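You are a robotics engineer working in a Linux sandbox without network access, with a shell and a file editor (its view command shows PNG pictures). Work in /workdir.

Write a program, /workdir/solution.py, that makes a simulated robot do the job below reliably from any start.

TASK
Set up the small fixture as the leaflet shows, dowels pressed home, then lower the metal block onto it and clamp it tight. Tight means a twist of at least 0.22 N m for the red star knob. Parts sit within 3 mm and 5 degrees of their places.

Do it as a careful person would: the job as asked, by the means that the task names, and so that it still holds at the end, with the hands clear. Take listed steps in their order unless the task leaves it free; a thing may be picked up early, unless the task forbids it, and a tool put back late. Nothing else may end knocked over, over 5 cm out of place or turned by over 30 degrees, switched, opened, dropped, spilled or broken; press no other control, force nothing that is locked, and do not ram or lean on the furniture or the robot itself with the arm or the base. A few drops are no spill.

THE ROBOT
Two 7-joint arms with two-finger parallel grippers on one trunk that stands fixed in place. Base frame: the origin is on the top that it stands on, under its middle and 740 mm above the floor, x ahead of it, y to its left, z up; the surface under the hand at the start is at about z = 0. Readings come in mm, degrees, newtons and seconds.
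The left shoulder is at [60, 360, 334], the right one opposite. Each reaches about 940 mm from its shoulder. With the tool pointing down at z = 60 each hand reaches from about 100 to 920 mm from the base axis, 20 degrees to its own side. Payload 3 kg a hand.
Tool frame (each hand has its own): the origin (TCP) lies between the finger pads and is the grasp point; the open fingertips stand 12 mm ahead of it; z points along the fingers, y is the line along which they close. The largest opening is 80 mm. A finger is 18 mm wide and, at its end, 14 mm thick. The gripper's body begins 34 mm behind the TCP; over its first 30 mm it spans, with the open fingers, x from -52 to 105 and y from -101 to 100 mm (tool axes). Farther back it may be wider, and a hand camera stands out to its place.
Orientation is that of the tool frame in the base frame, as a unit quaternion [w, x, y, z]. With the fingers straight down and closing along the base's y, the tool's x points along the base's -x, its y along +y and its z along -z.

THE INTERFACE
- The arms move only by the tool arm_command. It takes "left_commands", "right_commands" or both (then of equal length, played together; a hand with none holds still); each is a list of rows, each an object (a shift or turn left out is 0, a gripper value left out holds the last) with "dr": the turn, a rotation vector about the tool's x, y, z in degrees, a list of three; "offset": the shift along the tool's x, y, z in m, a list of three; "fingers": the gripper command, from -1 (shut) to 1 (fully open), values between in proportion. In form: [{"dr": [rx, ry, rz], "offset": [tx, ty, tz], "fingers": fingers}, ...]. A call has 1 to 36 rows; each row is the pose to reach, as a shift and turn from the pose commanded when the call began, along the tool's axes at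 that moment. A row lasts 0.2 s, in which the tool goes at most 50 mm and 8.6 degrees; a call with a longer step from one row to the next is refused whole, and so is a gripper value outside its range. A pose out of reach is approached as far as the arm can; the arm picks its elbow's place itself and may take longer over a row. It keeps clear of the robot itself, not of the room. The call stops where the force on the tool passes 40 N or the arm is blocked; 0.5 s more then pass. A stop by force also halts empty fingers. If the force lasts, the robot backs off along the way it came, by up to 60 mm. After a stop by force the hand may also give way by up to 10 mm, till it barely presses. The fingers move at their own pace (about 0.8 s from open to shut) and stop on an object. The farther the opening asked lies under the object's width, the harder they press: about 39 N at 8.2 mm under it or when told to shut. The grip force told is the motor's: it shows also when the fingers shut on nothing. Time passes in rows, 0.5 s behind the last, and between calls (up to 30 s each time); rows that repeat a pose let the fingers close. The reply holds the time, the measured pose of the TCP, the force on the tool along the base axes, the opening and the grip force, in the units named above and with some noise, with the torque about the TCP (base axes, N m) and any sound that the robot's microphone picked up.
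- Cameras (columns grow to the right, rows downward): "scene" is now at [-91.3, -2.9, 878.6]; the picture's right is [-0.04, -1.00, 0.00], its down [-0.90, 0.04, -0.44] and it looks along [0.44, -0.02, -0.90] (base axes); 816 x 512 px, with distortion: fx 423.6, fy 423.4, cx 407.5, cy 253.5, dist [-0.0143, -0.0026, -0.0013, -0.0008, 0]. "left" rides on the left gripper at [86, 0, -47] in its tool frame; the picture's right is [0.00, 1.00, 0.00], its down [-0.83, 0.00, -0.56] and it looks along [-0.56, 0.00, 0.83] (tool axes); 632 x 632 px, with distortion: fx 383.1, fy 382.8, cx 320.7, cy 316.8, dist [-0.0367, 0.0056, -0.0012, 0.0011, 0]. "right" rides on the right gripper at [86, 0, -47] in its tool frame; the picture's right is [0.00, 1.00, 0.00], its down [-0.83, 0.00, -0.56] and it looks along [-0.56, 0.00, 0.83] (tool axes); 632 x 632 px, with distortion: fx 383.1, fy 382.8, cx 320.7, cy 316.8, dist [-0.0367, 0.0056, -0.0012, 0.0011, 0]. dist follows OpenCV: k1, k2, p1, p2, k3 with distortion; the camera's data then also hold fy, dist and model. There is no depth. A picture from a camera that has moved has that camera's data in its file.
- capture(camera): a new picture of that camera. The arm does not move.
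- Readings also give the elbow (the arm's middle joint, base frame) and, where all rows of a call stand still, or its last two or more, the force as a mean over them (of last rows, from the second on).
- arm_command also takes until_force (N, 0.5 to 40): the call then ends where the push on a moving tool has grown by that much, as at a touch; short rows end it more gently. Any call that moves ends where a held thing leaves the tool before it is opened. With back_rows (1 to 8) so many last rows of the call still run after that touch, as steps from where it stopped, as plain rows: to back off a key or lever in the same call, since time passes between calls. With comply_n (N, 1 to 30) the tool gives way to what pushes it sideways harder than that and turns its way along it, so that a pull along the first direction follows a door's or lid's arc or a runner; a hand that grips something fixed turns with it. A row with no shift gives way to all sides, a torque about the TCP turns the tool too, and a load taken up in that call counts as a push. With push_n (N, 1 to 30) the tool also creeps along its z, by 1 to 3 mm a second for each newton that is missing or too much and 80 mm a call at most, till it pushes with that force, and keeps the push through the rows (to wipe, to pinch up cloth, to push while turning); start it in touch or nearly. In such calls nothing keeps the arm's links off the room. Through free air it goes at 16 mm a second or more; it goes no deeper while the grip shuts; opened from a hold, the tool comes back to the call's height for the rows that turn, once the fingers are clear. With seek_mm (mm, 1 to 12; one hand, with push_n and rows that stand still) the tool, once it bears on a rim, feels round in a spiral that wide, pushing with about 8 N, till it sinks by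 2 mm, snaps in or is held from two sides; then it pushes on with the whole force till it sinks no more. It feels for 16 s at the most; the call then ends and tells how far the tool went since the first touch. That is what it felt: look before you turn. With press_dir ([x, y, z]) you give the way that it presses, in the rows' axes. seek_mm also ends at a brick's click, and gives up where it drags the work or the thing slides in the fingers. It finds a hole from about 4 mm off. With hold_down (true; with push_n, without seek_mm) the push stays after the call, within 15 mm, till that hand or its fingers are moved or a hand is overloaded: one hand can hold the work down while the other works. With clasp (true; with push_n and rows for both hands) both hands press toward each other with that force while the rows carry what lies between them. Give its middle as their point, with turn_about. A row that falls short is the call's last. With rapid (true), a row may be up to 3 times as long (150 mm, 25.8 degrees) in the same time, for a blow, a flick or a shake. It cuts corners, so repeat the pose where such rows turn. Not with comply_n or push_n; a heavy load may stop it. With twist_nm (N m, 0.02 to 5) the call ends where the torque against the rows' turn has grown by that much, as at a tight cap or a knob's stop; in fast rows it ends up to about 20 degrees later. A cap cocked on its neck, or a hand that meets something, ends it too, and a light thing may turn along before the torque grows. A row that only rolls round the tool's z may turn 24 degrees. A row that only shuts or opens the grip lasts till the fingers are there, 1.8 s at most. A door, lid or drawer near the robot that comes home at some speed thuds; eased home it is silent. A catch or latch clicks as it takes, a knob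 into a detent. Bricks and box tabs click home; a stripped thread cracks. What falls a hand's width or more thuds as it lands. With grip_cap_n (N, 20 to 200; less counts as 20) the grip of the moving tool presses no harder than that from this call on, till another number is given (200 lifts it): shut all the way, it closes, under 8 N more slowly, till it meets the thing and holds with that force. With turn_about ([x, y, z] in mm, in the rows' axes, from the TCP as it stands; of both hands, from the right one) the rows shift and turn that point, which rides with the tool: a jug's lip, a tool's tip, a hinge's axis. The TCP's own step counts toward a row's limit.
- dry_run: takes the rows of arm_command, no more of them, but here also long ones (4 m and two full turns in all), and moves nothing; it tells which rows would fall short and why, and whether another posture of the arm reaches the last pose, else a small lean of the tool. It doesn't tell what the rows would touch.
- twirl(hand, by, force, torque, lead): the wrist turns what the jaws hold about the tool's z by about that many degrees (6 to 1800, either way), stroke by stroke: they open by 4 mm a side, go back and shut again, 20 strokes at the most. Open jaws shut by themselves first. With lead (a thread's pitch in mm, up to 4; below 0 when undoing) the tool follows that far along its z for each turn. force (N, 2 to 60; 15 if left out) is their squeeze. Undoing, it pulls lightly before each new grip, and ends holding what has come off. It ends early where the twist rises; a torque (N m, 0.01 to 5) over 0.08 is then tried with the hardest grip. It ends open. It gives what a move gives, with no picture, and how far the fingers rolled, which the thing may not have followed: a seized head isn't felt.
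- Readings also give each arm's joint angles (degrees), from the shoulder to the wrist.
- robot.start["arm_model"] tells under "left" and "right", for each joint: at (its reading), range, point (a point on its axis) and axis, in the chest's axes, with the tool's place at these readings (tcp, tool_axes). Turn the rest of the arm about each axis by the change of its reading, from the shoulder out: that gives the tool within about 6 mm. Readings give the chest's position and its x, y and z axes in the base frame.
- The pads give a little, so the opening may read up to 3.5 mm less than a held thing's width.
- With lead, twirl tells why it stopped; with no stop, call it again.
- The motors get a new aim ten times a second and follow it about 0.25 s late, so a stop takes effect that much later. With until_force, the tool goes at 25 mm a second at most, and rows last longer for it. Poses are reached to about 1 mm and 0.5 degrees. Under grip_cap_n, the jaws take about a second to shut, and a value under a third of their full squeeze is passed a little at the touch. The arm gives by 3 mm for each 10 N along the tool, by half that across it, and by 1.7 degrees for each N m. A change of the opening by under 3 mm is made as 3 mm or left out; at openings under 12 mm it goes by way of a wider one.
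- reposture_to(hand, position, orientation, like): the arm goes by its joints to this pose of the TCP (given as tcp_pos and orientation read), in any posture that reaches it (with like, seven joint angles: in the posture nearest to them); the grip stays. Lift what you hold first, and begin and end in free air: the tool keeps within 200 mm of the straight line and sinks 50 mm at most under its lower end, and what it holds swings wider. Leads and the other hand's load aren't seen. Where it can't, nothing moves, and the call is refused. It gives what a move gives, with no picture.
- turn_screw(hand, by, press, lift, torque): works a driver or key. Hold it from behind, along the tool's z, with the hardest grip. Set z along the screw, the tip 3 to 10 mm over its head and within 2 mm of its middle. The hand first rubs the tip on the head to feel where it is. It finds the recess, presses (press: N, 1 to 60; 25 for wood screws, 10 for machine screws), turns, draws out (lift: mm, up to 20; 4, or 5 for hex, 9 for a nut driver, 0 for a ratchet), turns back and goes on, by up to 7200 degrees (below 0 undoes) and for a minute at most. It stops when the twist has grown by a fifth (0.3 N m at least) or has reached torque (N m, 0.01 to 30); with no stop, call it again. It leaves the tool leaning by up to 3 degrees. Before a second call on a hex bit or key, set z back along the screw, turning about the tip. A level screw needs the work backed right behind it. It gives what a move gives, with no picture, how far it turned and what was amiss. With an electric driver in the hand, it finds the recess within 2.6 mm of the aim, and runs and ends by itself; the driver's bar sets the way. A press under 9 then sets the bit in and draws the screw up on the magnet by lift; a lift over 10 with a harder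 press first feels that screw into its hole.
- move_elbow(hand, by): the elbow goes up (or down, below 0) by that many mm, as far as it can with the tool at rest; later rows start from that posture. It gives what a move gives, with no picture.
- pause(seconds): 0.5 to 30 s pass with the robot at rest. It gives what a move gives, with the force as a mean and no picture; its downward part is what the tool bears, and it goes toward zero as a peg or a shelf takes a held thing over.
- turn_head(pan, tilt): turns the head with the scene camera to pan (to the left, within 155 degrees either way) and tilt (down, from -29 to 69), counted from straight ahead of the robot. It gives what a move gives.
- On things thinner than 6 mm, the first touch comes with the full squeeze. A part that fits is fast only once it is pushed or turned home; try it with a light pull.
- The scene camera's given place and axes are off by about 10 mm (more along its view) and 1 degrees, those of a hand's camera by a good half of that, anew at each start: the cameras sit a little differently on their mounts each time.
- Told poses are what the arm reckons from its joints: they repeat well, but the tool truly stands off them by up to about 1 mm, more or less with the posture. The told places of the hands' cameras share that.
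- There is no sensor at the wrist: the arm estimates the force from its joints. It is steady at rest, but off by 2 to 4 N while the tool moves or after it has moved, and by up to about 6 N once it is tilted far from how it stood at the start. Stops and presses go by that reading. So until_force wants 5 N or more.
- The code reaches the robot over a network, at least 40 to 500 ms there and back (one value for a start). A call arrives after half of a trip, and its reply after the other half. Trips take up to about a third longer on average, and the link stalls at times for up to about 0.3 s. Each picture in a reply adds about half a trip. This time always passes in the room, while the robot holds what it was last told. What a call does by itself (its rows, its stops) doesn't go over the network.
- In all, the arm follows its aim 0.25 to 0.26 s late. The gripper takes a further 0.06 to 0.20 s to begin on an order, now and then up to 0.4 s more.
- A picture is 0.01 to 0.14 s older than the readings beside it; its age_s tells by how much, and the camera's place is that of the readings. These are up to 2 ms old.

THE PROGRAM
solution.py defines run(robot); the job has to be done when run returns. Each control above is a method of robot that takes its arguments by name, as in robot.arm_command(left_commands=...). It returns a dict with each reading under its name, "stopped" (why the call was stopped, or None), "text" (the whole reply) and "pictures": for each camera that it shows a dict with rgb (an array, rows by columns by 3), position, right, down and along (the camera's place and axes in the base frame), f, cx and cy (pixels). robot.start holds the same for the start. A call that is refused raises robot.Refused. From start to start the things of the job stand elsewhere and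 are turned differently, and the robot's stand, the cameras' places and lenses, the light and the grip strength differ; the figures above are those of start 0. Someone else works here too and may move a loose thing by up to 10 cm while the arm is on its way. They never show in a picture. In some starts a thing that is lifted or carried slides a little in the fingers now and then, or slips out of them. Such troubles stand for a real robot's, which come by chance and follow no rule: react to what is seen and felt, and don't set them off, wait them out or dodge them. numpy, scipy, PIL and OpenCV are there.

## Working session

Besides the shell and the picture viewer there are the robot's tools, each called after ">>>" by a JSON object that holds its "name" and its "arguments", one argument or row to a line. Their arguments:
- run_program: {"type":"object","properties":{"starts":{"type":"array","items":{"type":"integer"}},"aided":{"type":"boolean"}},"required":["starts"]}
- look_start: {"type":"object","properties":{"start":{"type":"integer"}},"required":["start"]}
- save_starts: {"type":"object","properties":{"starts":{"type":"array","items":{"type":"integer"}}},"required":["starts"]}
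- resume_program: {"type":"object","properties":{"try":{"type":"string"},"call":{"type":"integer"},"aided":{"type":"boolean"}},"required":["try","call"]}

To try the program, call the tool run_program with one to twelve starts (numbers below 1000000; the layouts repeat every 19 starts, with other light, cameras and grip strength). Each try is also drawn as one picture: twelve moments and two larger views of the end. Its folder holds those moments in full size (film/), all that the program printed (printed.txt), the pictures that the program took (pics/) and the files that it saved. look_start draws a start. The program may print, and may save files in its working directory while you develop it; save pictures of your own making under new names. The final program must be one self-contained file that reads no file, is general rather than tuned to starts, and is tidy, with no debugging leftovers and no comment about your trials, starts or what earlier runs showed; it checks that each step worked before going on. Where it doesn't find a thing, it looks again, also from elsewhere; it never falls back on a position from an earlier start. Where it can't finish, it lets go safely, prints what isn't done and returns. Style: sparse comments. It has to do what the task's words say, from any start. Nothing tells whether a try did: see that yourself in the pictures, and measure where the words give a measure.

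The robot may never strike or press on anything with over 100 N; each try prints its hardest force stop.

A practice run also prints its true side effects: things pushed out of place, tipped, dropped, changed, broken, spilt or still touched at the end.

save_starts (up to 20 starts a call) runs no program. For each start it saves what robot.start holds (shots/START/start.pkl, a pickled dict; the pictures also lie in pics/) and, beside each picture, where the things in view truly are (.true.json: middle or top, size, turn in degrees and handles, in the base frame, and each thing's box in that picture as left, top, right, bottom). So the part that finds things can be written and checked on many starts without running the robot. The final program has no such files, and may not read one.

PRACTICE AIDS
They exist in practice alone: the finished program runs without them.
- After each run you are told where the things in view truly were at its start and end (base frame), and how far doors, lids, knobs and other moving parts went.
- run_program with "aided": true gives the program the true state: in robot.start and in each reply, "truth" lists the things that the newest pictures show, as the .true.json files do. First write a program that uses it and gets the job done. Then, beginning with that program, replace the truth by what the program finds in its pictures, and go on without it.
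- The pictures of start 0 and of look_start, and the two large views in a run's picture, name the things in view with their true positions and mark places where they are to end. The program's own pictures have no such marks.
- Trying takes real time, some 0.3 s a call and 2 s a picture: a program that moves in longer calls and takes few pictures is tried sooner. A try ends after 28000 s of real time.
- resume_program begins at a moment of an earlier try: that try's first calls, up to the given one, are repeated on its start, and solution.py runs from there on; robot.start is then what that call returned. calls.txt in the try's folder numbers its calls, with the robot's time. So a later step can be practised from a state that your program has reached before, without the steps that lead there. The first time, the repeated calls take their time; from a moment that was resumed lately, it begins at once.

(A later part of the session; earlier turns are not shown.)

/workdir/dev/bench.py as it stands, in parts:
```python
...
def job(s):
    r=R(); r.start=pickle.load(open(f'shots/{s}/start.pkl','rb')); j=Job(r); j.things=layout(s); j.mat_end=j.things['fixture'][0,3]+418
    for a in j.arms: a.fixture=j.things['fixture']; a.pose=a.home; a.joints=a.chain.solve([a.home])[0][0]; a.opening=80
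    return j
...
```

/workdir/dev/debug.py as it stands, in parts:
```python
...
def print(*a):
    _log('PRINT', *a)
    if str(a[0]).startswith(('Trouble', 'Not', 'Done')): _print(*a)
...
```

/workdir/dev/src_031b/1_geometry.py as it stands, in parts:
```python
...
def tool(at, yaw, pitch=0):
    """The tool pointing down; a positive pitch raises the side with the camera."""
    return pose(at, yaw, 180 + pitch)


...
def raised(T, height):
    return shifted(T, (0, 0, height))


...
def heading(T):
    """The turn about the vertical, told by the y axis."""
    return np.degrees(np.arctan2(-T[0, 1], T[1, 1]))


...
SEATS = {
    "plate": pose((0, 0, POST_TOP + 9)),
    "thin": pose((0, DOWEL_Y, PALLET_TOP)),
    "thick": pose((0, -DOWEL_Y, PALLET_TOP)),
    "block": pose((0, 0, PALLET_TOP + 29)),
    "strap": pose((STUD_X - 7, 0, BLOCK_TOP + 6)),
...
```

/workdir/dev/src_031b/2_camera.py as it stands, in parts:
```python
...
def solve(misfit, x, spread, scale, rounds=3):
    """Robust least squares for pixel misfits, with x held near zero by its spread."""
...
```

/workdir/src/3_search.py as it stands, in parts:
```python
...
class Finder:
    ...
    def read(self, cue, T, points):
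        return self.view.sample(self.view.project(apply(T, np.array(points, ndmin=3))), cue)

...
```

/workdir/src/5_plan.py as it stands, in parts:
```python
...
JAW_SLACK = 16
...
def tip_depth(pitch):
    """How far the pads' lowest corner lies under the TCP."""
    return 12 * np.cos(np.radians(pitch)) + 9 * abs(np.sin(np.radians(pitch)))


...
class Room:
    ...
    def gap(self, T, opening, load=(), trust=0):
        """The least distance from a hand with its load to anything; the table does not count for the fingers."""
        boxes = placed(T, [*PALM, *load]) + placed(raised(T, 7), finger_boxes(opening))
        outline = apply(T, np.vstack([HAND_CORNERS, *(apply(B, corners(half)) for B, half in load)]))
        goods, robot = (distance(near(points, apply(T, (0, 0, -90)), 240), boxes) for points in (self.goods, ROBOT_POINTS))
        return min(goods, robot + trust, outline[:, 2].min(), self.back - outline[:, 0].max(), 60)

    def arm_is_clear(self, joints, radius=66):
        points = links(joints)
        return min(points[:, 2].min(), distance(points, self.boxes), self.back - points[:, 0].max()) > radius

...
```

```bash
cd /workdir; sed -n 1,380p src/6_job.py
```

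```text
# ---------------------------------------------------------------- the job

STEPS = {"plate": "laying the plate on its pins", "thin": "pressing the thin dowel home", "thick": "pressing the thick dowel home",
         "block": "lowering the block", "strap": "laying the strap on", "knob": "tightening the knob"}
# How far over its seat a part first meets the fixture, how far over it it may be let go, and the push to get it there.
ENTRIES = {"plate": (PIN_TOP - POST_TOP, 3, 10), "thin": (DOWEL_START, 4, 8), "thick": (DOWEL_START, 4, 8),
           "block": (14, 3, 13), "strap": (STUD_TOP - BLOCK_TOP, 3, 10), "knob": (STUD_TOP - STRAP_TOP, 12, 10)}
TWIST = 0.22
SEARCH_SPOTS = ((330, -330), (330, 330), (200, 0), (520, -430), (520, 430), (450, 0), (250, -520), (250, 520))


class Workplace:
    """Knows where things are, and moves the arms among them."""

    def __init__(self, robot):
        self.robot = robot
        self.arms = [Arm(robot, side) for side in ("left", "right")]
        self.things = {}
        self.members = alone("fixture")
        self.scene_shift = np.zeros(3)
        self.overview, self.mat_end = None, 700
        self.fallen, self.lost_at = set(), {}

    def known(self, arm, *without):
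        """The poses of all things, the fixture's as this arm reckons it."""
        fixture = self.things.get("fixture") if arm.fixture is None else arm.fixture
        poses = {**self.things, **{name: fixture @ seat for name, seat in self.members.items() if fixture is not None}}
        return {name: T for name, T in poses.items() if name not in (*without, arm.held)}

    def room(self, arm, *without):
        other, = (other for other in self.arms if other is not arm)
        return Room(arm, self.known(arm, *without), placed(other.home, PALM), self.mat_end)

    def free_way(self, arm, goal):
        return next((path for path in self.room(arm).routes(goal, arm.opening, arm.load()) if arm.can_follow(path)), None)

    def move(self, arm, goal):
        """Goes to a pose. An arm that is wound up so that it finds no way first takes a plain posture."""
        arm.raise_elbow()
        path = self.free_way(arm, goal)
        if path is None and any(map(arm.unwind, self.room(arm).escapes(arm.opening, arm.load()))):
            path = self.free_way(arm, goal)
        if path is None:
            raise Trouble(f"the {arm.side} arm finds no way")
        if not arm.follow(path, settle=2):
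            raise Trouble(f"the {arm.side} arm was stopped on its way: {arm.stopped}")

    def park(self, arm):
        if norm(arm.pose[:3, 3] - arm.home[:3, 3]) > 10:
            try:
                self.move(arm, arm.home)
            except Trouble:
                arm.follow([raised(arm.pose, max(0, 380 - arm.pose[2, 3]))], until_force=15)
                self.move(arm, arm.home)
            arm.raise_elbow()
            if np.abs(arm.off_plain(arm.home)).max() > 15:
                arm.unwind(arm.home)

    def make_way(self, arm):
        for other in self.arms:
            if other is not arm:
                self.park(other)

    def travel(self, arm, goal):
        self.make_way(arm)
        self.move(arm, goal)

    def go_to_best(self, poses, opening, least, arms=None, without=(), costs=0):
        """Takes the arm that suits best to the easiest of the poses."""
        options = []
        for arm in arms or self.arms:
            strain = self.room(arm, *without).strain(poses, opening, (0, 30), least) + costs
            options += [(cost, arm, T) for cost, T in zip(strain, poses) if np.isfinite(cost)]
        for _, arm, T in sorted(options, key=lambda option: option[0])[:40]:
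            self.make_way(arm)
            if not arm.can_follow(self.room(arm).route(arm.pose, T, opening)):
                self.park(arm)
                if not arm.can_follow(self.room(arm).route(arm.pose, T, opening)):
                    continue
            arm.set_opening(opening)
            self.travel(arm, T)
            return arm
        raise Trouble("no hand can get there")

    def look_at(self, target, marks=(), pitches=(30, 15, 45, 0), yaws=range(0, 360, 30), span=210, arms=None, without=()):
        """A hand's picture of a point, from a side where nothing hides the marks."""
        poses = [looking(target, yaw, pitch, span) for pitch in pitches for yaw in yaws]
        boxes = boxes_of(self.known(self.arms[0], *without))
        marks = np.vstack([target, *marks])
        costs = [20 * hidden((T @ CAMERA)[:3, 3], marks, boxes, 2).mean() + k // len(yaws) / 2 for k, T in enumerate(poses)]
        arm = self.go_to_best(poses, 80, 15, arms, costs=np.array(costs))
        return arm, arm.view()

    def notice(self, view, again):
        """Searches a view for the loose things: where they were, if `again`, and then everywhere."""
        finder = Finder(view)
        if "fixture" in self.things:
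            finder.explain(boxes_of({name: self.things["fixture"] @ seat for name, seat in self.members.items()}))
        loose = [name for name in FACES if name not in self.things or again and name not in self.members]
        loose = [name for name in loose if name == "fixture" or name not in self.members]
        for name in [name for name in loose if name in self.things]:
            T = finder.find(name, around(self.things[name], 22))
            if T is not None:
                loose.remove(name)
                finder.explain(boxes_of({name: T}))
        if not again:
            finder.explain(boxes_of(self.things))
        missed = []
        for name in loose:
            T = finder.find(name)
            if T is None:
                missed.append(name)
            else:
                self.things[name] = T
                finder.explain(boxes_of({name: T}))
        return missed

    def scene(self):
        view = View(self.robot.capture(camera="scene")["pictures"]["scene"])
        view.pose = shifted(view.pose, self.scene_shift)
        return view

    def survey(self):
        for arm in self.arms:
            self.park(arm)
        view = self.scene()
        missed, self.mat_end = self.notice(view, True), Finder(view).mat_end()
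        self.overview = view, dict(self.things), [B for arm in self.arms for B in arm.body()]
        return missed

    def shows_near(self, name, spot):
        """Looks down on the mat around a spot with a hand's camera. Tells whether the part was found."""
        self.things.pop(name, None)
        try:
            _, view = self.look_at((*spot, 0), span=380)
        except Trouble:
            return False
        return name not in self.notice(view, False)

    def search(self, name):
        if not any(self.shows_near(name, spot) for spot in SEARCH_SPOTS):
            raise Trouble(f"the {name} is nowhere to be seen")

    def calibrate(self, arm):
        """Finds the fixture as this arm reckons it, and how the arm's camera sits."""
        views, guess = [], self.things["fixture"]
        boxes = boxes_of(self.known(arm, "fixture"))
        for yaw, pitch, span in ((0, 30, 280), (45, 15, 280), (-90, 0, 260), (-135, 15, 280), (-45, 10, 260), (-180, 30, 280)):
            try:
                _, view = self.look_at(apply(guess, (31, 0, 10)), (), (pitch,), [heading(guess) + yaw * arm.outward], span, [arm],
                                       ["fixture"])
            except Trouble:
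                continue
            for depth in (0, 12, -12, 24, -24):
                view.pose = view.told @ pose((0, 0, depth))
                T = Finder(view).find("fixture", around(guess @ pose((31, 0, 0)), 60))
                if T is not None:
                    T, fits = fit([view], alone("fixture"), T, [20, 20, 20, 1, 1, 3], boxes, (14, 8, 5, 3, 2))
                    if fits > 0.7:
                        views.append((view, T))
                        break
            if len(views) == 4:
                break
        if len(views) < 3:
            raise Trouble("the fixture is not seen well")
        fixture, mount, misfit = calibrate(views, lying("fixture", *views[0][1][:2, 3], heading(views[0][1])), boxes)
        if misfit > 0.6:
            raise Trouble("the pictures of the fixture disagree")
        arm.fixture, arm.mount = fixture, mount
        shift = np.r_[fixture[:2, 3] - guess[:2, 3], 0]
        self.scene_shift += shift
        self.things = {**{name: shifted(T, shift) for name, T in self.things.items()}, "fixture": fixture}

    def refresh(self, arm, view, *without):
        """Corrects the poses of the loose things that a hand's picture shows."""
        for name, T in self.known(arm, *self.members, *without).items():
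            if norm(T[:3, 3] - view.eye) < (600 if name == "leaflet" else 380):
                T, fits = refit(view, name, T, boxes_of(self.known(arm, name)), 7)
                if fits > 0.65:
                    self.things[name] = T

    def inspect(self, name):
        """Finds a part with a hand's camera, with the way round that it lies."""
        if name in self.survey() and name not in self.things:
            self.search(name)
        for attempt in range(4):
            T = self.things[name]
            marks = apply(T, corners(SHAPES[name].half))
            if name == "block":
                yaws = [heading(T) + side + turn for side in (0, 180) for turn in (0, 20, -20, 35, -35)]
                arm, view = self.look_at(T[:3, 3], marks, (0, -12, 8, -24), yaws, 230, without=[name])
            else:
                arm, view = self.look_at(T[:3, 3], marks, without=[name])
            finder = Finder(view)
            finder.explain(boxes_of({member: arm.fixture @ seat for member, seat in self.members.items()}))
            found = finder.find(name, around(T, 25))
            if found is None:
                finder.explain(boxes_of(self.known(arm, name, *self.members)))
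                found = finder.find(name, around(T, 130))
                if found is not None:
                    self.things[name] = found
                    continue
            if found is None:
                if name in self.survey() or attempt:
                    self.search(name)
                continue
            seen = finder.dowel_name(found) if name in DOWELS else name
            if seen != name and seen not in self.members:
                self.things[name], self.things[seen] = self.things.get(seen), lying(seen, *found[:2, 3], heading(found))
                if self.things[name] is None:
                    self.search(name)
                continue
            self.things[name] = {"block": finder.facing_front, "knob": finder.on_lobe}.get(name, np.array)(found)
            self.refresh(arm, view, name)
            return
        raise Trouble(f"the {name} is not seen well")

    def hunt(self, name, spot, seeds):
        """Looks at a spot from three sides for a part in any attitude. Gives the likeliest pose and the share that fits."""
        half, views = SHAPES[name].half, []
        self.things[name] = pose(spot + (0, 0, half.max() - 10)) @ FACE_FRAMES["+" + "xyz"[half.argmax()]]
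        for side in (0, 120, 240):
            with contextlib.suppress(Trouble):
                arm, view = self.look_at(spot + (0, 0, 8), (), (0, 15, -12, 30), range(side - 40, side + 41, 20),
                                         200 + 1.3 * half.max(), without=[name])
                view.pose = shifted(view.pose, (self.things["fixture"] - arm.fixture)[:3, 3])
                views.append(view)
        del self.things[name]
        things = {**self.things, **{member: self.things["fixture"] @ seat for member, seat in self.members.items()}}
        seeds = [T for T in seeds if norm(T[:2, 3] - spot[:2]) < 60]
        return Hunt(views, name, spot, things).find(seeds) if len(views) > 1 else (None, 0)

    def likely_spots(self, name):
        """Where a fallen part may be: where it shows on the mat, where the scene has changed, and on the fixture."""
        before, stood, arms = self.overview
        last = self.things.get(name)
        if name not in self.survey():
            yield self.things[name][:3, 3]
        after, stand, arms_now = self.overview
        known = [B for things in (stood, stand) for other, T in things.items() for B in boxes_of({other: T}) if other != "fixture"]
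        fixture, size = self.things["fixture"], 2.7 * np.sqrt(np.sort(SHAPES[name].half)[1:].prod())
        if last is not None and last[2, 3] > 45:
            yield last[:3, 3]
        if name in self.lost_at and self.shows_near(name, self.lost_at[name]):
            yield self.things[name][:3, 3]
        found = changes(before, after, known + arms + arms_now, boxes_of(self.known(self.arms[0], name)))
        for spot, _ in sorted(found, key=lambda pair: abs(np.log(pair[1] / size)) + norm(pair[0] - fixture[:3, 3]) / 300)[:3]:
            yield spot
        if last is not None:
            yield last[:3, 3]
        yield from apply(fixture, [(65, 35, 10), (65, -35, 10), (130, 0, 10), (0, 0, 10)])
        with contextlib.suppress(Trouble):
            self.search(name)
            yield self.things[name][:3, 3]

    def locate(self, name):
        """Finds a part that has fallen. A dowel mirrors the mat, so a weak match counts if the next spot has none better."""
        seeds = [self.things["fixture"] @ raised(SEATS[name], 3)] + [T for other, T in self.things.items() if other == name]
        overview, tried, found = self.overview, [], []
        for spot in self.likely_spots(name):
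            if all(norm(spot - other) > 15 for other in tried):
                tried.append(spot)
                found.append(self.hunt(name, spot, seeds))
                T, share = max(found, key=lambda pair: pair[1])
                if share > (0.38 if len(found) == 2 and name in DOWELS else 0.5):
                    self.things[name] = T
                    self.overview = self.overview[0], dict(self.things), self.overview[2]
                    return T
        self.overview = overview
        raise Trouble(f"the {name} is nowhere to be seen")


class Job(Workplace):
    """Handles the parts."""

    def fittings(self, name):
        """The ways to hold a part so that it can be fitted: cost, arm, grasp, width and seat."""
        found = []
        for arm in self.arms:
            room = self.room(arm, name)
            for grasp, width, cost in grasps(name):
                strain = room.strain([arm.fixture @ seat @ grasp for seat in seats(name)], width + 8, (0, 30, 60, 90))
                found += [(cost + strain[k], arm, grasp, width, seats(name)[k])
                          for k in strain.argsort()[:3] if np.isfinite(strain[k])]
        return found

    def picks(self, name, poses, ways):
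        """Pairs poses of a part with ways to hold it, cheapest first."""
        found = []
        for arm in self.arms:
            pairs = [(way, T) for way in ways if way[1] is arm for T in poses]
            for width in {way[3] for way, _ in pairs}:
                some = [(way, T) for way, T in pairs if way[3] == width]
                strain = self.room(arm, name).strain([T @ way[2] for way, T in some], width + JAW_SLACK, swing=ways[0][4] is None)
                found += [(way[0] + cost, T, *way[1:]) for (way, T), cost in zip(some, strain) if np.isfinite(cost)]
        return sorted(found, key=lambda pick: pick[0])

    def way_to(self, arm, T, width):
        self.make_way(arm)
        arm.raise_elbow()
        return self.room(arm).route(arm.pose, raised(T, 50), width + JAW_SLACK) + [T]

    def holds(self, name, T, ways, tries=12):
        """The picks of a part at T that the robot says it can go for, cheapest first."""
        asked = dict.fromkeys(self.arms, 0)
        for pick in self.picks(name, alike(name, T), ways):
            _, place, arm, grasp, width, _ = pick
            asked[arm] += 1
            if asked[arm] <= tries and arm.can_follow(self.way_to(arm, place @ grasp, width)):
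                yield pick

    def can_carry(self, arm, name, grasp, width, T, goal, over, rise=np.inf, plain=False):
        """Whether the arm can go for the part and take it from T to the goal, rising no more than so much on the way."""
        hold = squared(name, grasp)
        start, end = raised(T @ grasp, 25), raised(goal @ hold, over)
        on = self.room(arm, name).route(start, end, width, placed(inv(hold), SHAPES[name].boxes)) + [goal @ hold]
        return (max(P[2, 3] for P in on) < max(start[2, 3], end[2, 3]) + rise and (not plain or arm.chain.solve(on)[1].min() > 2)
                and arm.can_follow(self.way_to(arm, T @ grasp, width), on))

    def bring(self, name):
        """Picks a part up, first moving it to where it can be taken the right way if need be. Gives arm and seat."""
        ways = self.fittings(name)
        for _ in range(4):
            self.inspect(name)
            for _, T, arm, grasp, width, seat in self.holds(name, self.things[name], ways):
                if self.can_carry(arm, name, grasp, width, T, arm.fixture @ seat, ENTRIES[name][0] + 25, plain=True):
                    self.pick(arm, name, T, grasp, width)
                    return arm, seat
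            for arm in self.arms:
                self.park(arm)
            if not self.carry_off(name, self.shifts(name, ways)):
                self.drag(name)
        raise Trouble(f"the {name} cannot be taken the right way")

    def rough_ways(self, name):
        T = self.things[name]
        found = rough_grasps(name) if lies_right(name, T) else list(any_grasps(name, T, []))[::15]
        return [(cost, arm, grasp, width, None) for grasp, width, cost in found for arm in self.arms]

    def free_spots(self, name, start):
        """Open places on the mat, the best first."""
        points = self.room(self.arms[0], name).points[:, :2]
        radius, rated = norm(SHAPES[name].half), []
        for spot in itertools.product(range(160, 540, 40), range(-440, 441, 40)):
            clear = norm(points - spot, axis=1).min() - radius
            if clear > 20:
                rated.append((norm(start - spot) / 100 + 6 * max(0, 1 - clear / 100), spot))
        return [spot for _, spot in sorted(rated)]

    def carry_off(self, name, moves):
        """Makes the first of the moves that the arm can make, if possible one that stays low. Tells whether it did."""
        low, any_height = itertools.tee(itertools.islice(moves, 60))
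        for some, rise in ((itertools.islice(low, 30), 45), (any_height, np.inf)):
            for arm, grasp, width, T, goal in some:
                if self.can_carry(arm, name, grasp, width, T, goal, 25, rise):
                    self.pick(arm, name, T, grasp, width)
                    self.put_down(arm, goal @ squared(name, grasp))
                    return True
        return False

    def shifts(self, name, ways):
        """Moves that set a part down where it can be taken in one of the ways; the awkward ones come last."""
        holds = list(itertools.islice(self.holds(name, self.things[name], self.rough_ways(name), 40), 5))
        ways, awkward = sorted(ways, key=lambda way: way[0])[:10], []
        for spot in self.free_spots(name, self.things[name][:2, 3])[:40:2] if holds else ():
            onward = self.picks(name, [moved(self.things[name], spot, turn) for turn in range(0, 360, 30)], ways)
            for (cost, place, *_), (_, T, arm, grasp, width, _) in itertools.product(onward[:3], holds):
                for strain, goal, *_ in self.picks(name, alike(name, place), [(0, arm, squared(name, grasp), width, None)])[:1]:
                    if cost + strain < ways[0][0] + 5.5:
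                        yield arm, grasp, width, T, goal
                    else:
                        awkward.append((cost + strain, (arm, grasp, width, T, goal)))
        yield from (move for _, move in sorted(awkward, key=lambda pair: pair[0]))

    def turns(self, name):
        """Moves that set a fallen part down on the open mat, as near to its right attitude as one grasp allows."""
        T = self.things[name]
        spots, onward = self.free_spots(name, T[:2, 3])[:50:5], {}
        for grasp, width, rest in turnings(name, T, near(self.room(self.arms[0], name).points, T[:3, 3], 150)):
            side = tuple(rest[2, :3].round())
```

```bash
cd /workdir; sed -n 380,720p src/6_job.py
```

```text
            side = tuple(rest[2, :3].round())
            for _, _, arm, *_ in self.holds(name, T, [(0, arm, grasp, width, None) for arm in self.arms]):
                if side not in onward:
                    onward[side] = self.further_turns(name, rest)
                goals = [moved(rest, spot, turn) for spot in spots for turn in range(0, 360, 30)]
                found = self.picks(name, goals, [(0, arm, grasp, width, None)])
                later = {id(goal): cost for cost, goal, *_ in self.picks(name, [pick[1] for pick in found], onward[side])[::-1]}
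                found.sort(key=lambda pick: pick[0] + later.get(id(pick[1]), 20) + norm(pick[1][:3, 3] - T[:3, 3]) / 100)
                for _, goal, *_ in found[:4]:
                    yield arm, grasp, width, T, goal

    def further_turns(self, name, T):
        """The ways to hold a part that stands at T with which it can be turned nearer to its right attitude."""
        left = turns_left(name, T[2, :3])
        return [(0, arm, grasp, width, None) for grasp, width, rest in (turnings(name, T, []) if left else ())
                if turns_left(name, rest[2, :3]) < left for arm in self.arms][:8]

    def is_seated(self, name, T):
        off = inv(self.things["fixture"] @ SEATS[name]) @ T
        upright = abs(off[2, 2]) if QUARTER_TURNS[name][2] == QUARTER_TURNS[name][3] else off[2, 2]
        return (norm(off[:2, 3]) < 2.5 and -3 < off[2, 3] < (13 if name in ROUND else 2) and upright > np.cos(np.radians(5))
                and (name in ROUND or angle_between(off[:3, 0], X) < 4))

    def set_right(self, name):
        """Turns a fallen part until it lies on the mat as it should, unless it has fallen into its place."""
        for _ in range(6):
            T = self.locate(name)
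            if self.is_seated(name, T):
                self.members[name] = SEATS[name]
                del self.things[name]
            if name in self.members or lies_right(name, T):
                return self.fallen.remove(name)
            helpful, any_turn = itertools.tee(self.turns(name))
            helpful = itertools.takewhile(lambda move: turns_left(name, move[4][2, :3]) < max(1, turns_left(name, T[2, :3])), helpful)
            if not (self.carry_off(name, helpful) or self.carry_off(name, any_turn)):
                self.drag(name)
        raise Trouble(f"the {name} cannot be set right")

    def tows(self, name):
        """Straight tows that take a part through free space to where a hand can grip it, the easiest first."""
        T, room, rough, found = self.things[name], self.room(self.arms[0], name), self.rough_ways(name), []
        for bearing in heading(T) + np.arange(0, 360, 30):
            for length in range(10, 260, 10):
                way = pose(yaw=bearing)[:3, 0] * length
                if distance(near(room.points, T[:3, 3] + way, 120), boxes_of({name: raised(shifted(T, way), 4)})) < 2:
                    break
                if length % 30 == 10:
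                    found += [(length / 60 + pick[0], way) for pick in self.picks(name, alike(name, shifted(T, way)), rough)[:1]]
        for _, way in sorted(found, key=lambda tow: tow[0])[:20]:
            if norm(way) > 20 and any(self.holds(name, shifted(T, way), rough, 2)):
                yield way

    def drag(self, name):
        """Tows a part that no hand can grip into the open, under the shut fingertips."""
        T = self.things[name]
        poses = presses(name, T)
        for way in self.tows(name):
            options = []
            for arm in self.arms:
                room = self.room(arm, name)
                strain = np.max([room.strain([shifted(P, way * t) for P in poses], 0, swing=True) for t in np.linspace(0, 1, 6)], 0)
                options += [(cost - (P - T)[:3, 3] @ way / norm(way) / 20, arm, P) for cost, P in zip(strain, poses) if np.isfinite(cost)]
            for _, arm, P in sorted(options, key=lambda option: option[0])[:8]:
                self.make_way(arm)
                if arm.can_follow(self.room(arm).route(arm.pose, raised(P, 25), 0), [P, shifted(P, way)]):
                    arm.set_opening(0)
                    arm.tried.append(P)
                    self.travel(arm, raised(P, 25))
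                    arm.follow([raised(P, -4)], 2, until_force=6)
                    arm.follow([arm.pose] * 6 + [shifted(arm.pose, way)], 4, push_n=8, press_dir=(-P[2, :3]).tolist())
                    arm.follow([raised(arm.pose, 40)], 8)
                    self.things[name] = shifted(T, way)
                    return
        raise Trouble(f"the {name} lies where no hand can get at it")

    def pick(self, arm, name, T, grasp, width):
        """Goes down over a part, looking again on the way, and lifts it."""
        others, model = boxes_of(self.known(arm, name)), whole(name) if name in self.fallen else name
        arm.set_opening(width + JAW_SLACK)
        arm.tried.append(T @ grasp)
        self.travel(arm, raised(T @ grasp, 50))
        if not self.room(arm, name).arm_is_clear(arm.joint_points() - 50 * Z, 57):
            raise Trouble(f"the {arm.side} forearm has no room")
        seen, fits = refit(arm.view(), model, T, others)
        if fits < 0.25:
            raise Trouble(f"the {name} is no longer where it was")
        T = seen
        if not (arm.follow([raised(T @ grasp, 22)], 10, until_force=10) and arm.follow([raised(T @ grasp, 5)], 4, until_force=10)
                and arm.follow([T @ grasp], 3, until_force=10)):
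            raise Trouble(f"the fingers met something beside the {name}")
        seen, fits = refit(arm.view(), model, T, others, 1.5)
        if fits < 0.15:
            raise Trouble(f"the {name} is not between the fingers")
        arm.set_opening(0)
        hold, sizes = squared(name, grasp), 2 * SHAPES[name].half
        if arm.opening < min(width, sizes @ np.abs(hold[:3, 1])) - 12 or np.abs(arm.opening + 1 - sizes).min() > 3:
            arm.set_opening(width + JAW_SLACK)
            raise Trouble(f"the {name} was not gripped well")
        arm.held, arm.grip, arm.gripped = name, self.between_pads(inv(arm.pose) @ T, inv(hold)), arm.opening
        if not arm.follow([raised(arm.pose, 25)], 8, settle=2):
            raise Trouble(f"the {name} was not lifted")

    @staticmethod
    def between_pads(grip, planned):
        """A part's pose in the hand, as the closing jaws leave it."""
        off = untwist(grip @ inv(planned))
        return twist(off * (1, 0, 1, 0, 1, 0)) @ planned

    def put_down(self, arm, goal):
        """Sets the held part down on the table, in the attitude that it was to have with the tool at the goal."""
        name, place = arm.held, goal @ arm.grip
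        self.travel(arm, raised(goal, 25))
        if name in self.fallen and self.find_grip(arm, arm.view()):
            corrected = place @ inv(arm.grip)
            if hand_fits(corrected, arm.opening, []):
                goal = corrected
        arm.follow([raised(goal, 12), raised(goal, -3)], 2, until_force=8)
        if not arm.holds():
            raise Trouble(f"the {name} slipped out")
        self.things[name] = arm.pose @ arm.grip
        self.let_go(arm)

    def let_go(self, arm):
        arm.set_opening(arm.opening + 10)
        arm.held = None
        arm.follow([raised(arm.pose, 45)], 8)

    def find_grip(self, arm, view):
        """Measures how the part sits in the fingers. Tells whether it was seen."""
        name = arm.held
        spread = [1, 1, 1, 0.3, 2, 0.3] if name in ROUND else [4, 1.5, 4, 0.5, 5, 0.5]
        members, part, fits = alone(whole(name) if name in self.fallen else name), None, 0
        for slide in (0, -3, 3, -7, 7):
            for side, tilt in itertools.product((0, -2.5, 2.5), (0, -5, 5, -10, 10, -16, 16)) if fits < 0.8 else ():
                start = arm.pose @ pose(CAMERA[:3, 1] * slide + (0, side, 0), pitch=tilt) @ arm.grip
                T, share = fit([view], members, start, spread, (), (9, 6, 3, 2, 1.5), arm.pose)
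                if share - abs(tilt) / 300 > fits + 0.02:
                    part, fits = T, share - abs(tilt) / 300
        print("watch", round(fits, 2))
        if fits > 0.35:
            arm.grip = inv(arm.pose) @ part
        return fits > 0.35

    def watch(self, arm):
        """Measures, in one picture, how the part sits in the fingers and where the fixture is."""
        view = arm.view()
        if not (arm.holds() and self.find_grip(arm, view)):
            raise Trouble(f"the {arm.held} does not sit in the fingers")
        return self.fixture_in(arm, view, placed(arm.pose, arm.load()))

    def fixture_in(self, arm, view, boxes):
        boxes = boxes + boxes_of(self.known(arm, *self.members))
        fixture, fits = fit([view], self.members, arm.fixture, [2, 2, 1, 0.15, 0.15, 0.5], boxes)
        return fixture if fits > 0.5 else arm.fixture

    def lower(self, arm, seat):
        """Lowers the held part to its seat. Where it bears on a rim, it looks again, and then feels for the way in."""
        name = arm.held
        entry, slack, force = ENTRIES[name]
        self.travel(arm, raised(arm.fixture @ seat, entry + 25) @ inv(arm.grip))
        for feels in (0, 2, 2):
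            goal = self.watch(arm) @ seat @ inv(arm.grip)
            if all(arm.follow([raised(goal, entry + height)], 5, settle=2, until_force=12) for height in (12, 6, 3)):
                for feel in range(feels + 1):
                    if feel:
                        arm.command([{}] * 3, push_n=8, seek_mm=4, press_dir=(-arm.pose[2, :3]).tolist())
                        goal[:2, 3] = arm.pose[:2, 3]
                    arm.follow([raised(goal, -2 * (name not in DOWELS))], 1.5, until_force=force)
                    short = arm.pose[2, 3] - goal[2, 3]
                    print("short", round(short, 1))
                    if arm.holds() and short < slack:
                        return raised(seat, short if name in ROUND else 0)
            if not arm.holds():
                raise Trouble(f"the {name} slipped out")
            arm.follow([raised(arm.pose, goal[2, 3] + entry + 25 - arm.pose[2, 3])], 5, settle=2)
        raise Trouble(f"the {name} does not go home")

    def measure(self, arm, name, seat):
        """How far a part is off a seat, along the fixture's axes, by the hand's picture. None if it is not there."""
        view = arm.view()
        fixture = self.fixture_in(arm, view, boxes_of({name: arm.fixture @ seat}))
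        T, fits = max((fit([view], alone(name), fixture @ raised(seat, lift), [2, 2, 4, 1, 1, 1], boxes_of(self.known(arm, name)))
                       for lift in (0, -3, 3)), key=lambda found: round(found[1], 1))
        T = inv(fixture) @ T
        print("check", name, T[:3, 3] - seat[:3, 3], round(angle_between(T[:3, 2], seat[:3, 2]), 1), round(fits, 2))
        return T[:3, 3] - seat[:3, 3] if fits > 0.4 and angle_between(T[:3, 2], seat[:3, 2]) < 4 else None

    def confirm(self, arm, name, seat, slack=3):
        for again in (False, True):
            if again:
                arm, _ = self.look_at(apply(arm.fixture, seat[:3, 3]), pitches=(15, 0, 30), without=[name])
            off = self.measure(arm, name, seat)
            if off is not None and norm(off[:2]) < 2.5 and abs(off[2]) < slack:
                return
        raise Trouble(f"the {name} is not at its place")

    def go_over(self, point, opening, name):
        """Sets a hand upright 25 mm over a point of the fixture. Gives the arm and the tool's pose at that point."""
        poses = [tool(apply(self.things["fixture"], point + (0, 0, 25)), yaw) for yaw in range(0, 360, 30)]
        arm = self.go_to_best(poses, opening, 10, without=[name])
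        return arm, tool(apply(arm.fixture, point), heading(arm.pose))

    def press(self, name):
        """Presses a dowel home with the shut fingertips, giving way to what pushes them sideways."""
        arm, goal = self.go_over(SEATS[name][:3, 3] + (0, 0, 14 + tip_depth(0)), 0, name)
        arm.follow([raised(goal, 13)], 4, settle=3)
        rest = arm.force
        arm.follow([raised(goal, 5)], 1.5, settle=3)
        for _ in range(16):
            push, short = arm.force - rest, arm.pose[2, 3] - goal[2, 3]
            if arm.stopped or short < -3 or short < 1.5 and push[2] > 24:
                break
            arm.follow([shifted(arm.pose, (*0.13 * push[:2], -6 if push[2] > 34 else -1.2))], 3, settle=3)
        short = arm.pose[2, 3] - goal[2, 3]
        arm.follow([raised(arm.pose, 40)], 8)
        if short < -3:
            self.things[name] = arm.fixture @ self.members.pop(name)
            raise Trouble(f"the {name} is not in its hole")
        if short > 1.5:
            raise Trouble(f"the {name} is not pressed home")

    def tighten(self):
        """Runs the knob down the stud until it takes the twist. The fingertips stay well over the strap."""
        arm, over = self.go_over(SEATS["knob"][:3, 3] + (0, 0, 15), 58, "knob")
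        goal = raised(over, -7)
        if self.measure(arm, "knob", raised(SEATS["knob"], 5)) is None or not arm.follow([goal], 4, until_force=12):
            raise Trouble("the knob is not on the stud")
        for _ in range(10):
            self.centre(arm, goal)
            arm.read(self.robot.twirl(hand=arm.side, by=720, force=20, torque=TWIST, lead=1.25))
            # The reading is rough, so the twist has to pass its mark amply, and twice.
            if arm.stopped and all(self.turn_on(arm, goal, share * TWIST) > 1.6 * TWIST for share in (2, 3)):
                arm.follow([raised(arm.pose, 45)], 8)
                return self.confirm(arm, "knob", SEATS["knob"])
        raise Trouble("the knob does not get tight")

    @staticmethod
    def centre(arm, goal):
        """Opens the jaws, winds the wrist back and sets the jaws evenly round the knob."""
        arm.set_opening(58)
        arm.follow(arm.chain.sweep(arm.pose, goal, arm.joints[6], 1))
        arm.follow([goal])

    def turn_on(self, arm, goal, limit):
        """Turns the knob in small steps, till the twist is at the limit or the pads have ridden over a lobe. Gives its peak."""
        self.centre(arm, goal)
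        arm.read(self.robot.pause(seconds=1))
        rest, twists, peak = arm.moment[2], [0, 0], 0
        arm.set_opening(0)
        while len(twists) < 30 and peak < limit and not arm.stopped:
            arm.command([{"dr": [0, 0, 2]}] * 4)
            twists.append(arm.moment[2] - rest)
            peak = max(peak, np.median(twists[-3:]))
        print("twists", round(rest * 100), np.round(np.array(twists[2:]) * 100))
        self.centre(arm, goal)
        return peak

    def mount(self, name):
        if name in self.fallen:
            self.set_right(name)
        if name not in self.members:
            arm, seat = self.bring(name)
            seat = self.lower(arm, seat)
            self.let_go(arm)
            self.confirm(arm, name, seat, 7 if name in ROUND else 3)
            self.members[name] = SEATS[name]
            del self.things[name]
        if name in DOWELS:
            self.press(name)
        elif name == "knob":
            self.tighten()

    def recover(self, name):
        """Frees the hands after a step that went wrong. The part may then lie anyhow."""
        if name not in self.members:
            self.fallen.add(name)
        for arm in self.arms:
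            arm.read(self.robot.pause(seconds=0.5))
            if arm.held and not arm.holds():
                self.lost_at[arm.held], arm.held = arm.pose[:2, 3], None
            if arm.pose[2, 3] < 250:
                arm.follow([raised(arm.pose, 30 if arm.held else 60)], 8)
            if arm.held:
                self.put_down(arm, self.things[arm.held] @ inv(arm.grip))

    def prepare(self):
        """Finds the fixture with the head's camera, and then exactly with each hand's."""
        for arm in self.arms:
            arm.follow([raised(arm.pose, arm.home[2, 3] - arm.pose[2, 3])])
        self.survey()
        for pan, tilt in ((0, 62), (0, 52), (12, 66), (-12, 66)):
            if not {"fixture", "leaflet"} <= self.things.keys():
                self.robot.turn_head(pan=pan, tilt=tilt)
                self.survey()
        if "fixture" not in self.things:
            raise Trouble("the fixture is nowhere to be seen")
        for arm in self.arms:
            self.calibrate(arm)

    def persist(self, step, remedy, tries):
        """Repeats a step until it works, with a remedy after each failure."""
        for attempt in range(tries):
            try:
                if attempt:
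                    remedy()
                return step()
            except (Trouble, self.robot.Refused) as trouble:
                print("Trouble:", trouble)
        raise Trouble("giving up")

    def stand_down(self):
        """Sets down what a hand still holds, and takes both hands clear."""
        for arm in self.arms:
            if arm.holds():
                with contextlib.suppress(Trouble, self.robot.Refused):
                    self.put_down(arm, self.things[arm.held] @ inv(arm.grip))
            with contextlib.suppress(Trouble, self.robot.Refused):
                if arm.held:
                    arm.follow([raised(arm.pose, 10 - arm.pose[2, 3])], 4, until_force=8)
                    self.let_go(arm)
                self.park(arm)

    def work(self):
        to_do = list(STEPS)
        with contextlib.suppress(Trouble):
            self.persist(self.prepare, self.things.clear, 3)
            for name in STEPS:
                self.persist(lambda: self.mount(name), lambda: self.recover(name), 10)
                to_do.remove(name)
        self.stand_down()
        print("Not done: " + ", ".join(STEPS[name] for name in to_do) if to_do else "Done: the block is clamped.")


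def run(robot):
    Job(robot).work()
```

```bash
cd /workdir; cat dev/t37.py; cat dev/bench.py; cat dev/sum.sh dev/lg.sh; ls runs | tail -30
```

```text
import sys; sys.argv=['x','src']+sys.argv[1:]
src=open('dev/bench.py').read().split("if __name__")[0]; exec(src)
np.set_printoptions(precision=1)
s,name=int(sys.argv[2]),sys.argv[3]
j=job(s)
for n in ('plate','thin','thick','block','strap','knob'):
    if n==name: break
    j.things.pop(n,None); j.members[n]=SEATS[n]
for n,T in j.things.items(): print(n,T[:3,3],round(heading(T)))
T0=j.things[name]
for arm in j.arms:
    room=j.room(arm,name)
    for grasp,width,cost in rough_grasps(name):
        for T in alike(name,T0):
            P=T@grasp; q,play,joints=arm.chain.solve([P,raised(P,60)])
            gaps=[room.gap(raised(P,l),width+JAW_SLACK) for l in (0,30,60)]
            if min(gaps)>-6: print(arm.side,'w',width,'yaw',round(heading(P)),'tilt',round(angle_between(P[:3,2],-Z)),'play',play,'gaps',np.array(gaps),'clear',room.arm_is_clear(joints[0]),room.arm_is_clear(joints[0],57))
# offline planner benchmark: bench.py srcdir [starts...]
import pickle,glob,re,sys,time,json
import numpy as np
exec(''.join(open(f).read()+'\n' for f in sorted(glob.glob(sys.argv[1]+'/[1-9]_*.py'))))
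np.set_printoptions(suppress=True,precision=0,linewidth=200)
NAMES={'pallet plate':'plate','metal block':'block','clamp strap':'strap','thin dowel':'thin','thick dowel':'thick','red star knob':'knob','leaflet':'leaflet','dowel holder':'holder'}
class R:
    class Refused(Exception): pass
    def dry_run(s,**k): return {'text':''}
def layout(s):
    "things as the program saw them in some earlier run"
    best={}
    for f in sorted(glob.glob(f'runs/02*_start{s}/state_plate*')+glob.glob(f'runs/018_start{s}/state_plate*')):
        st=pickle.load(open(f,'rb'))
        if len(st['things'])>=len(best) and int(f.split('_')[-1][:-3])<70: best=st['things']
    th={}
    for c in ['right','left','scene']:
        for t in json.load(open(f'shots/{s}/pics/000_{c}.true.json'))['things']: th[NAMES.get(t['name'])]=t
    things=dict(best)
    if 'holder' in th: things['fixture']=pose((th['holder']['centre'][0]-90,th['holder']['centre'][1]-220,0))
    for n,t in th.items():
        if n and n!='leaflet': things[n]=lying(n,*t['centre'][:2],t['yaw']+90)
    if 'leaflet' not in things and 'leaflet' in th: things['leaflet']=pose((*th['leaflet']['centre'][:2],0),th['leaflet']['yaw']+90)@pose((-76,0,0))
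    return things
def job(s):
    r=R(); r.start=pickle.load(open(f'shots/{s}/start.pkl','rb')); j=Job(r); j.things=layout(s); j.mat_end=j.things['fixture'][0,3]+418
    for a in j.arms: a.fixture=j.things['fixture']; a.pose=a.home; a.joints=a.chain.solve([a.home])[0][0]; a.opening=80
    return j
class Got(Exception): pass
def plan(j,name):
    ways=j.fittings(name); out=[]
    for _ in range(4):
        for c,T,arm,grasp,width,seat in j.holds(name,j.things[name],ways):
            if j.can_carry(arm,name,grasp,width,T,arm.fixture@seat,ENTRIES[name][0]+25,plain=True):
                q=arm.chain.solve([T@grasp,arm.fixture@seat@grasp])[0]
                return out+[f'{arm.side[0]}{c:.0f}'+(f'(q6 {q[:,5].min():.0f})' if q[:,5].min()<15 else '')]
        got={}
        j.pick=lambda arm,n,T,g,w: got.update(arm=arm,T=T,g=g)
        j.put_down=lambda arm,goal: got.update(goal=goal)
        if j.carry_off(name,j.shifts(name,ways)):
            P=got['goal']@inv(got['g']); out.append(f"shift{got['arm'].side[0]}{norm(P[:2,3]-got['T'][:2,3]):.0f}"); j.things[name]=P
        else:
            j.travel=lambda arm,T: None
            for a in j.arms: a.set_opening=lambda o: None; a.follow=lambda *a,**k: True
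            p=j.things[name][:2,3].copy()
            try: j.drag(name); out.append(f'DRAG{norm(j.things[name][:2,3]-p):.0f}')
            except Trouble: return out+['NONE']
    return out+['GIVEUP']
if __name__=='__main__':
    for s in map(int,sys.argv[2:] or range(19)):
        j=job(s); t0=time.time(); line=[]
        for name in ('plate','thin','thick','block','strap','knob'):
            if name in j.things: line.append(name+':'+'>'.join(plan(j,name))); del j.things[name]
            j.members[name]=SEATS[name]
        print(s,' '.join(line),f'{time.time()-t0:.0f}s',flush=True)
#!/bin/bash
# summary of a run's log
for d in "$@"; do echo "== $d"; grep -nE "PRINT|> (mount|carry_off|hunt|drag|search|recover|pick)|heard|stopped|REFUSED|darkness" $d/log.txt | grep -v "'until_force': 7} stopped" | sed -E 's/ +/ /g; s/PRINT //' | cut -c1-${W:-170}; done
#!/bin/bash
# lg.sh run from to : compact log
sed -n "${2:-1},${3:-\$}p" /workdir/runs/$1/log.txt | sed -E 's/(row [0-9]+), [0-9, ]*, ([0-9]+) \(/\1-\2 (/; s/; short by.*//; s/hand would fall short//; s/ +/ /g; s/; the commanded pose is now the measured one//; s/, .press_dir.: [^]]*\]//; s/arm_co //' | grep -vE "> survey" | uniq -c | sed -E 's/^ +1 //; s/^ +//' | cut -c1-${W:-150}
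027_start30
027_start31
027_start32
027_start34
028_start28
029_start28
030_start28
031_start38
031_start41
031_start42
031_start43
031_start45
031_start46
031_start48
031_start52
031_start53
031_start54
031_start55
031_start56
032_start41
033_start41
034_start57
034_start58
034_start59
034_start60
034_start61
034_start63
034_start71
034_start90
035_start63
```

View /workdir/start0/pics/000_scene.png

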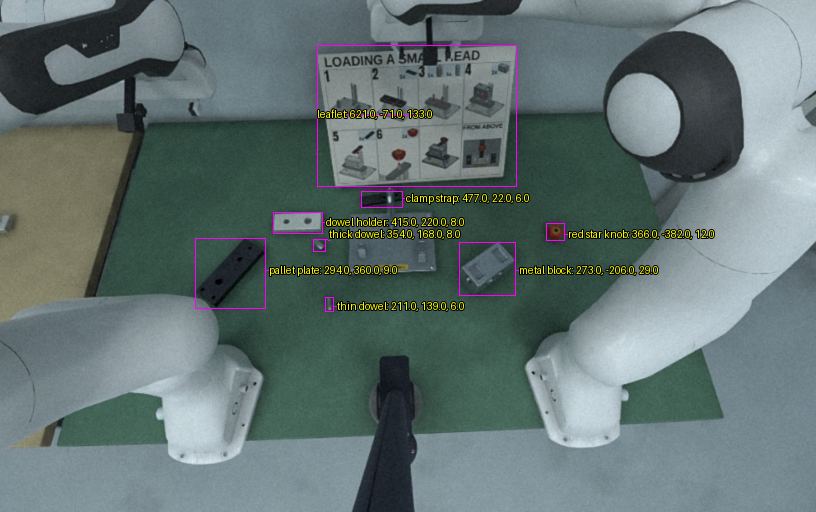

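```bash
cd /workdir; cat > dev/t42.py <<'E'
import sys; sys.argv=['x','src']+sys.argv[1:]
src=open('dev/bench.py').read().split("if __name__")[0]; exec(src)
np.set_printoptions(precision=1)
s,name=int(sys.argv[2]),'strap'
j=job(s)
for n in ('plate','thin','thick','block'):
    j.things.pop(n,None); j.members[n]=SEATS[n]
for n,T in j.things.items(): print(n,T[:3,3],round(heading(T)))
T0=j.things[name]; out=[]
room=j.room(j.arms[0],name)
for yaw,skew,pitch,x in itertools.product((0,180),(0,15,-15,25,-25,32,-32,40,-40,50,-50),(-22,-12,0,10,20,30,40,55),(0,-10,10,-20,20,-30,30,-40,40)):
    width=round(24+0.6*abs(skew))
    P=T0@tool((x,0,tip_depth(pitch)-4.5),yaw+skew,pitch)
    g=room.gap(P,width+JAW_SLACK)
    if g>0:
        gaps=[room.gap(raised(P,l),width+JAW_SLACK) for l in (0,30,60)]
        info=[]
        for arm in j.arms:
            q,play,joints=arm.chain.solve([P,raised(P,60)])
            info+=[arm.side[0],play.round(),room.arm_is_clear(joints[0]),room.arm_is_clear(joints[0],57)]
        out.append((min(gaps),yaw,skew,pitch,x,np.array(gaps),*info))
for o in sorted(out,key=lambda o:-o[0])[:30]: print(*o[1:])
E
time python3 dev/t42.py 0
```

```text
fixture [325.   0.   0.] 0
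strap [477.  22.   6.] -81
knob [ 366.  -382.    11.5] 159
holder [415. 220.   8.] 0
leaflet [545.  -73.7   0. ] 2
0 50 10 10 [ 8.3 21.5 22.7] l [35. 40.] True True r [24. 29.] True True
0 50 10 20 [ 6.8 11.7 15.8] l [35. 40.] True True r [23. 29.] True True
0 50 0 30 [3.4 7.8 8.6] l [22. 27.] False False r [20. 26.] False False
0 50 10 0 [ 3.4 16.3 16.3] l [34. 39.] True True r [24. 30.] True True
0 50 20 -30 [2.2 4.  4.1] l [46. 51.] True True r [30. 35.] True True
0 40 0 40 [ 2.1 10.6 10.6] l [23. 28.] False True r [18. 21.] False True
180 40 0 40 [1.6 7.1 7.1] l [23. 28.] False True r [20. 25.] False True
180 15 30 -40 [1.5 9.4 9.4] l [3. 3.] True True r [49. 57.] True True
180 15 30 -30 [1.1 6.8 6.8] l [3. 3.] True True r [50. 58.] True True
0 15 -22 -40 [1.1 9.4 9.4] l [3. 3.] True True r [-1. -1.] True True
0 50 20 -10 [ 0.9 13.6 14.6] l [48. 52.] True True r [30. 35.] True True
180 25 30 -40 [0.9 0.9 1.5] l [3. 3.] True True r [51. 59.] True True
180 15 20 -40 [0.9 9.4 9.5] l [3. 3.] True True r [49. 52.] True True
0 50 10 30 [0.8 2.3 7.5] l [36. 41.] True True r [23. 29.] True True
0 50 20 0 [ 0.7 12.7 17. ] l [48. 53.] True True r [29. 35.] True True
0 50 20 -20 [ 0.7 10.2 10.2] l [47. 52.] True True r [30. 35.] True True
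0 -50 0 -10 [0.7 3.  3. ] l [18. 24.] False False r [23. 28.] False False
180 -50 0 -10 [0.7 3.9 4.6] l [15. 16.] False False r [23. 28.] False False
0 15 -22 -30 [0.7 2.6 2.3] l [3. 3.] True True r [-1. -1.] True True
0 40 10 10 [ 0.5 13.  14.4] l [36. 40.] True True r [21. 27.] True True
0 50 10 -10 [0.5 9.9 9.9] l [33. 38.] True True r [24. 30.] True True
180 15 20 -30 [0.1 1.4 1.1] l [3. 3.] True True r [48. 51.] True True
real	0m16.650s
user	0m16.718s
sys	0m0.075s
```

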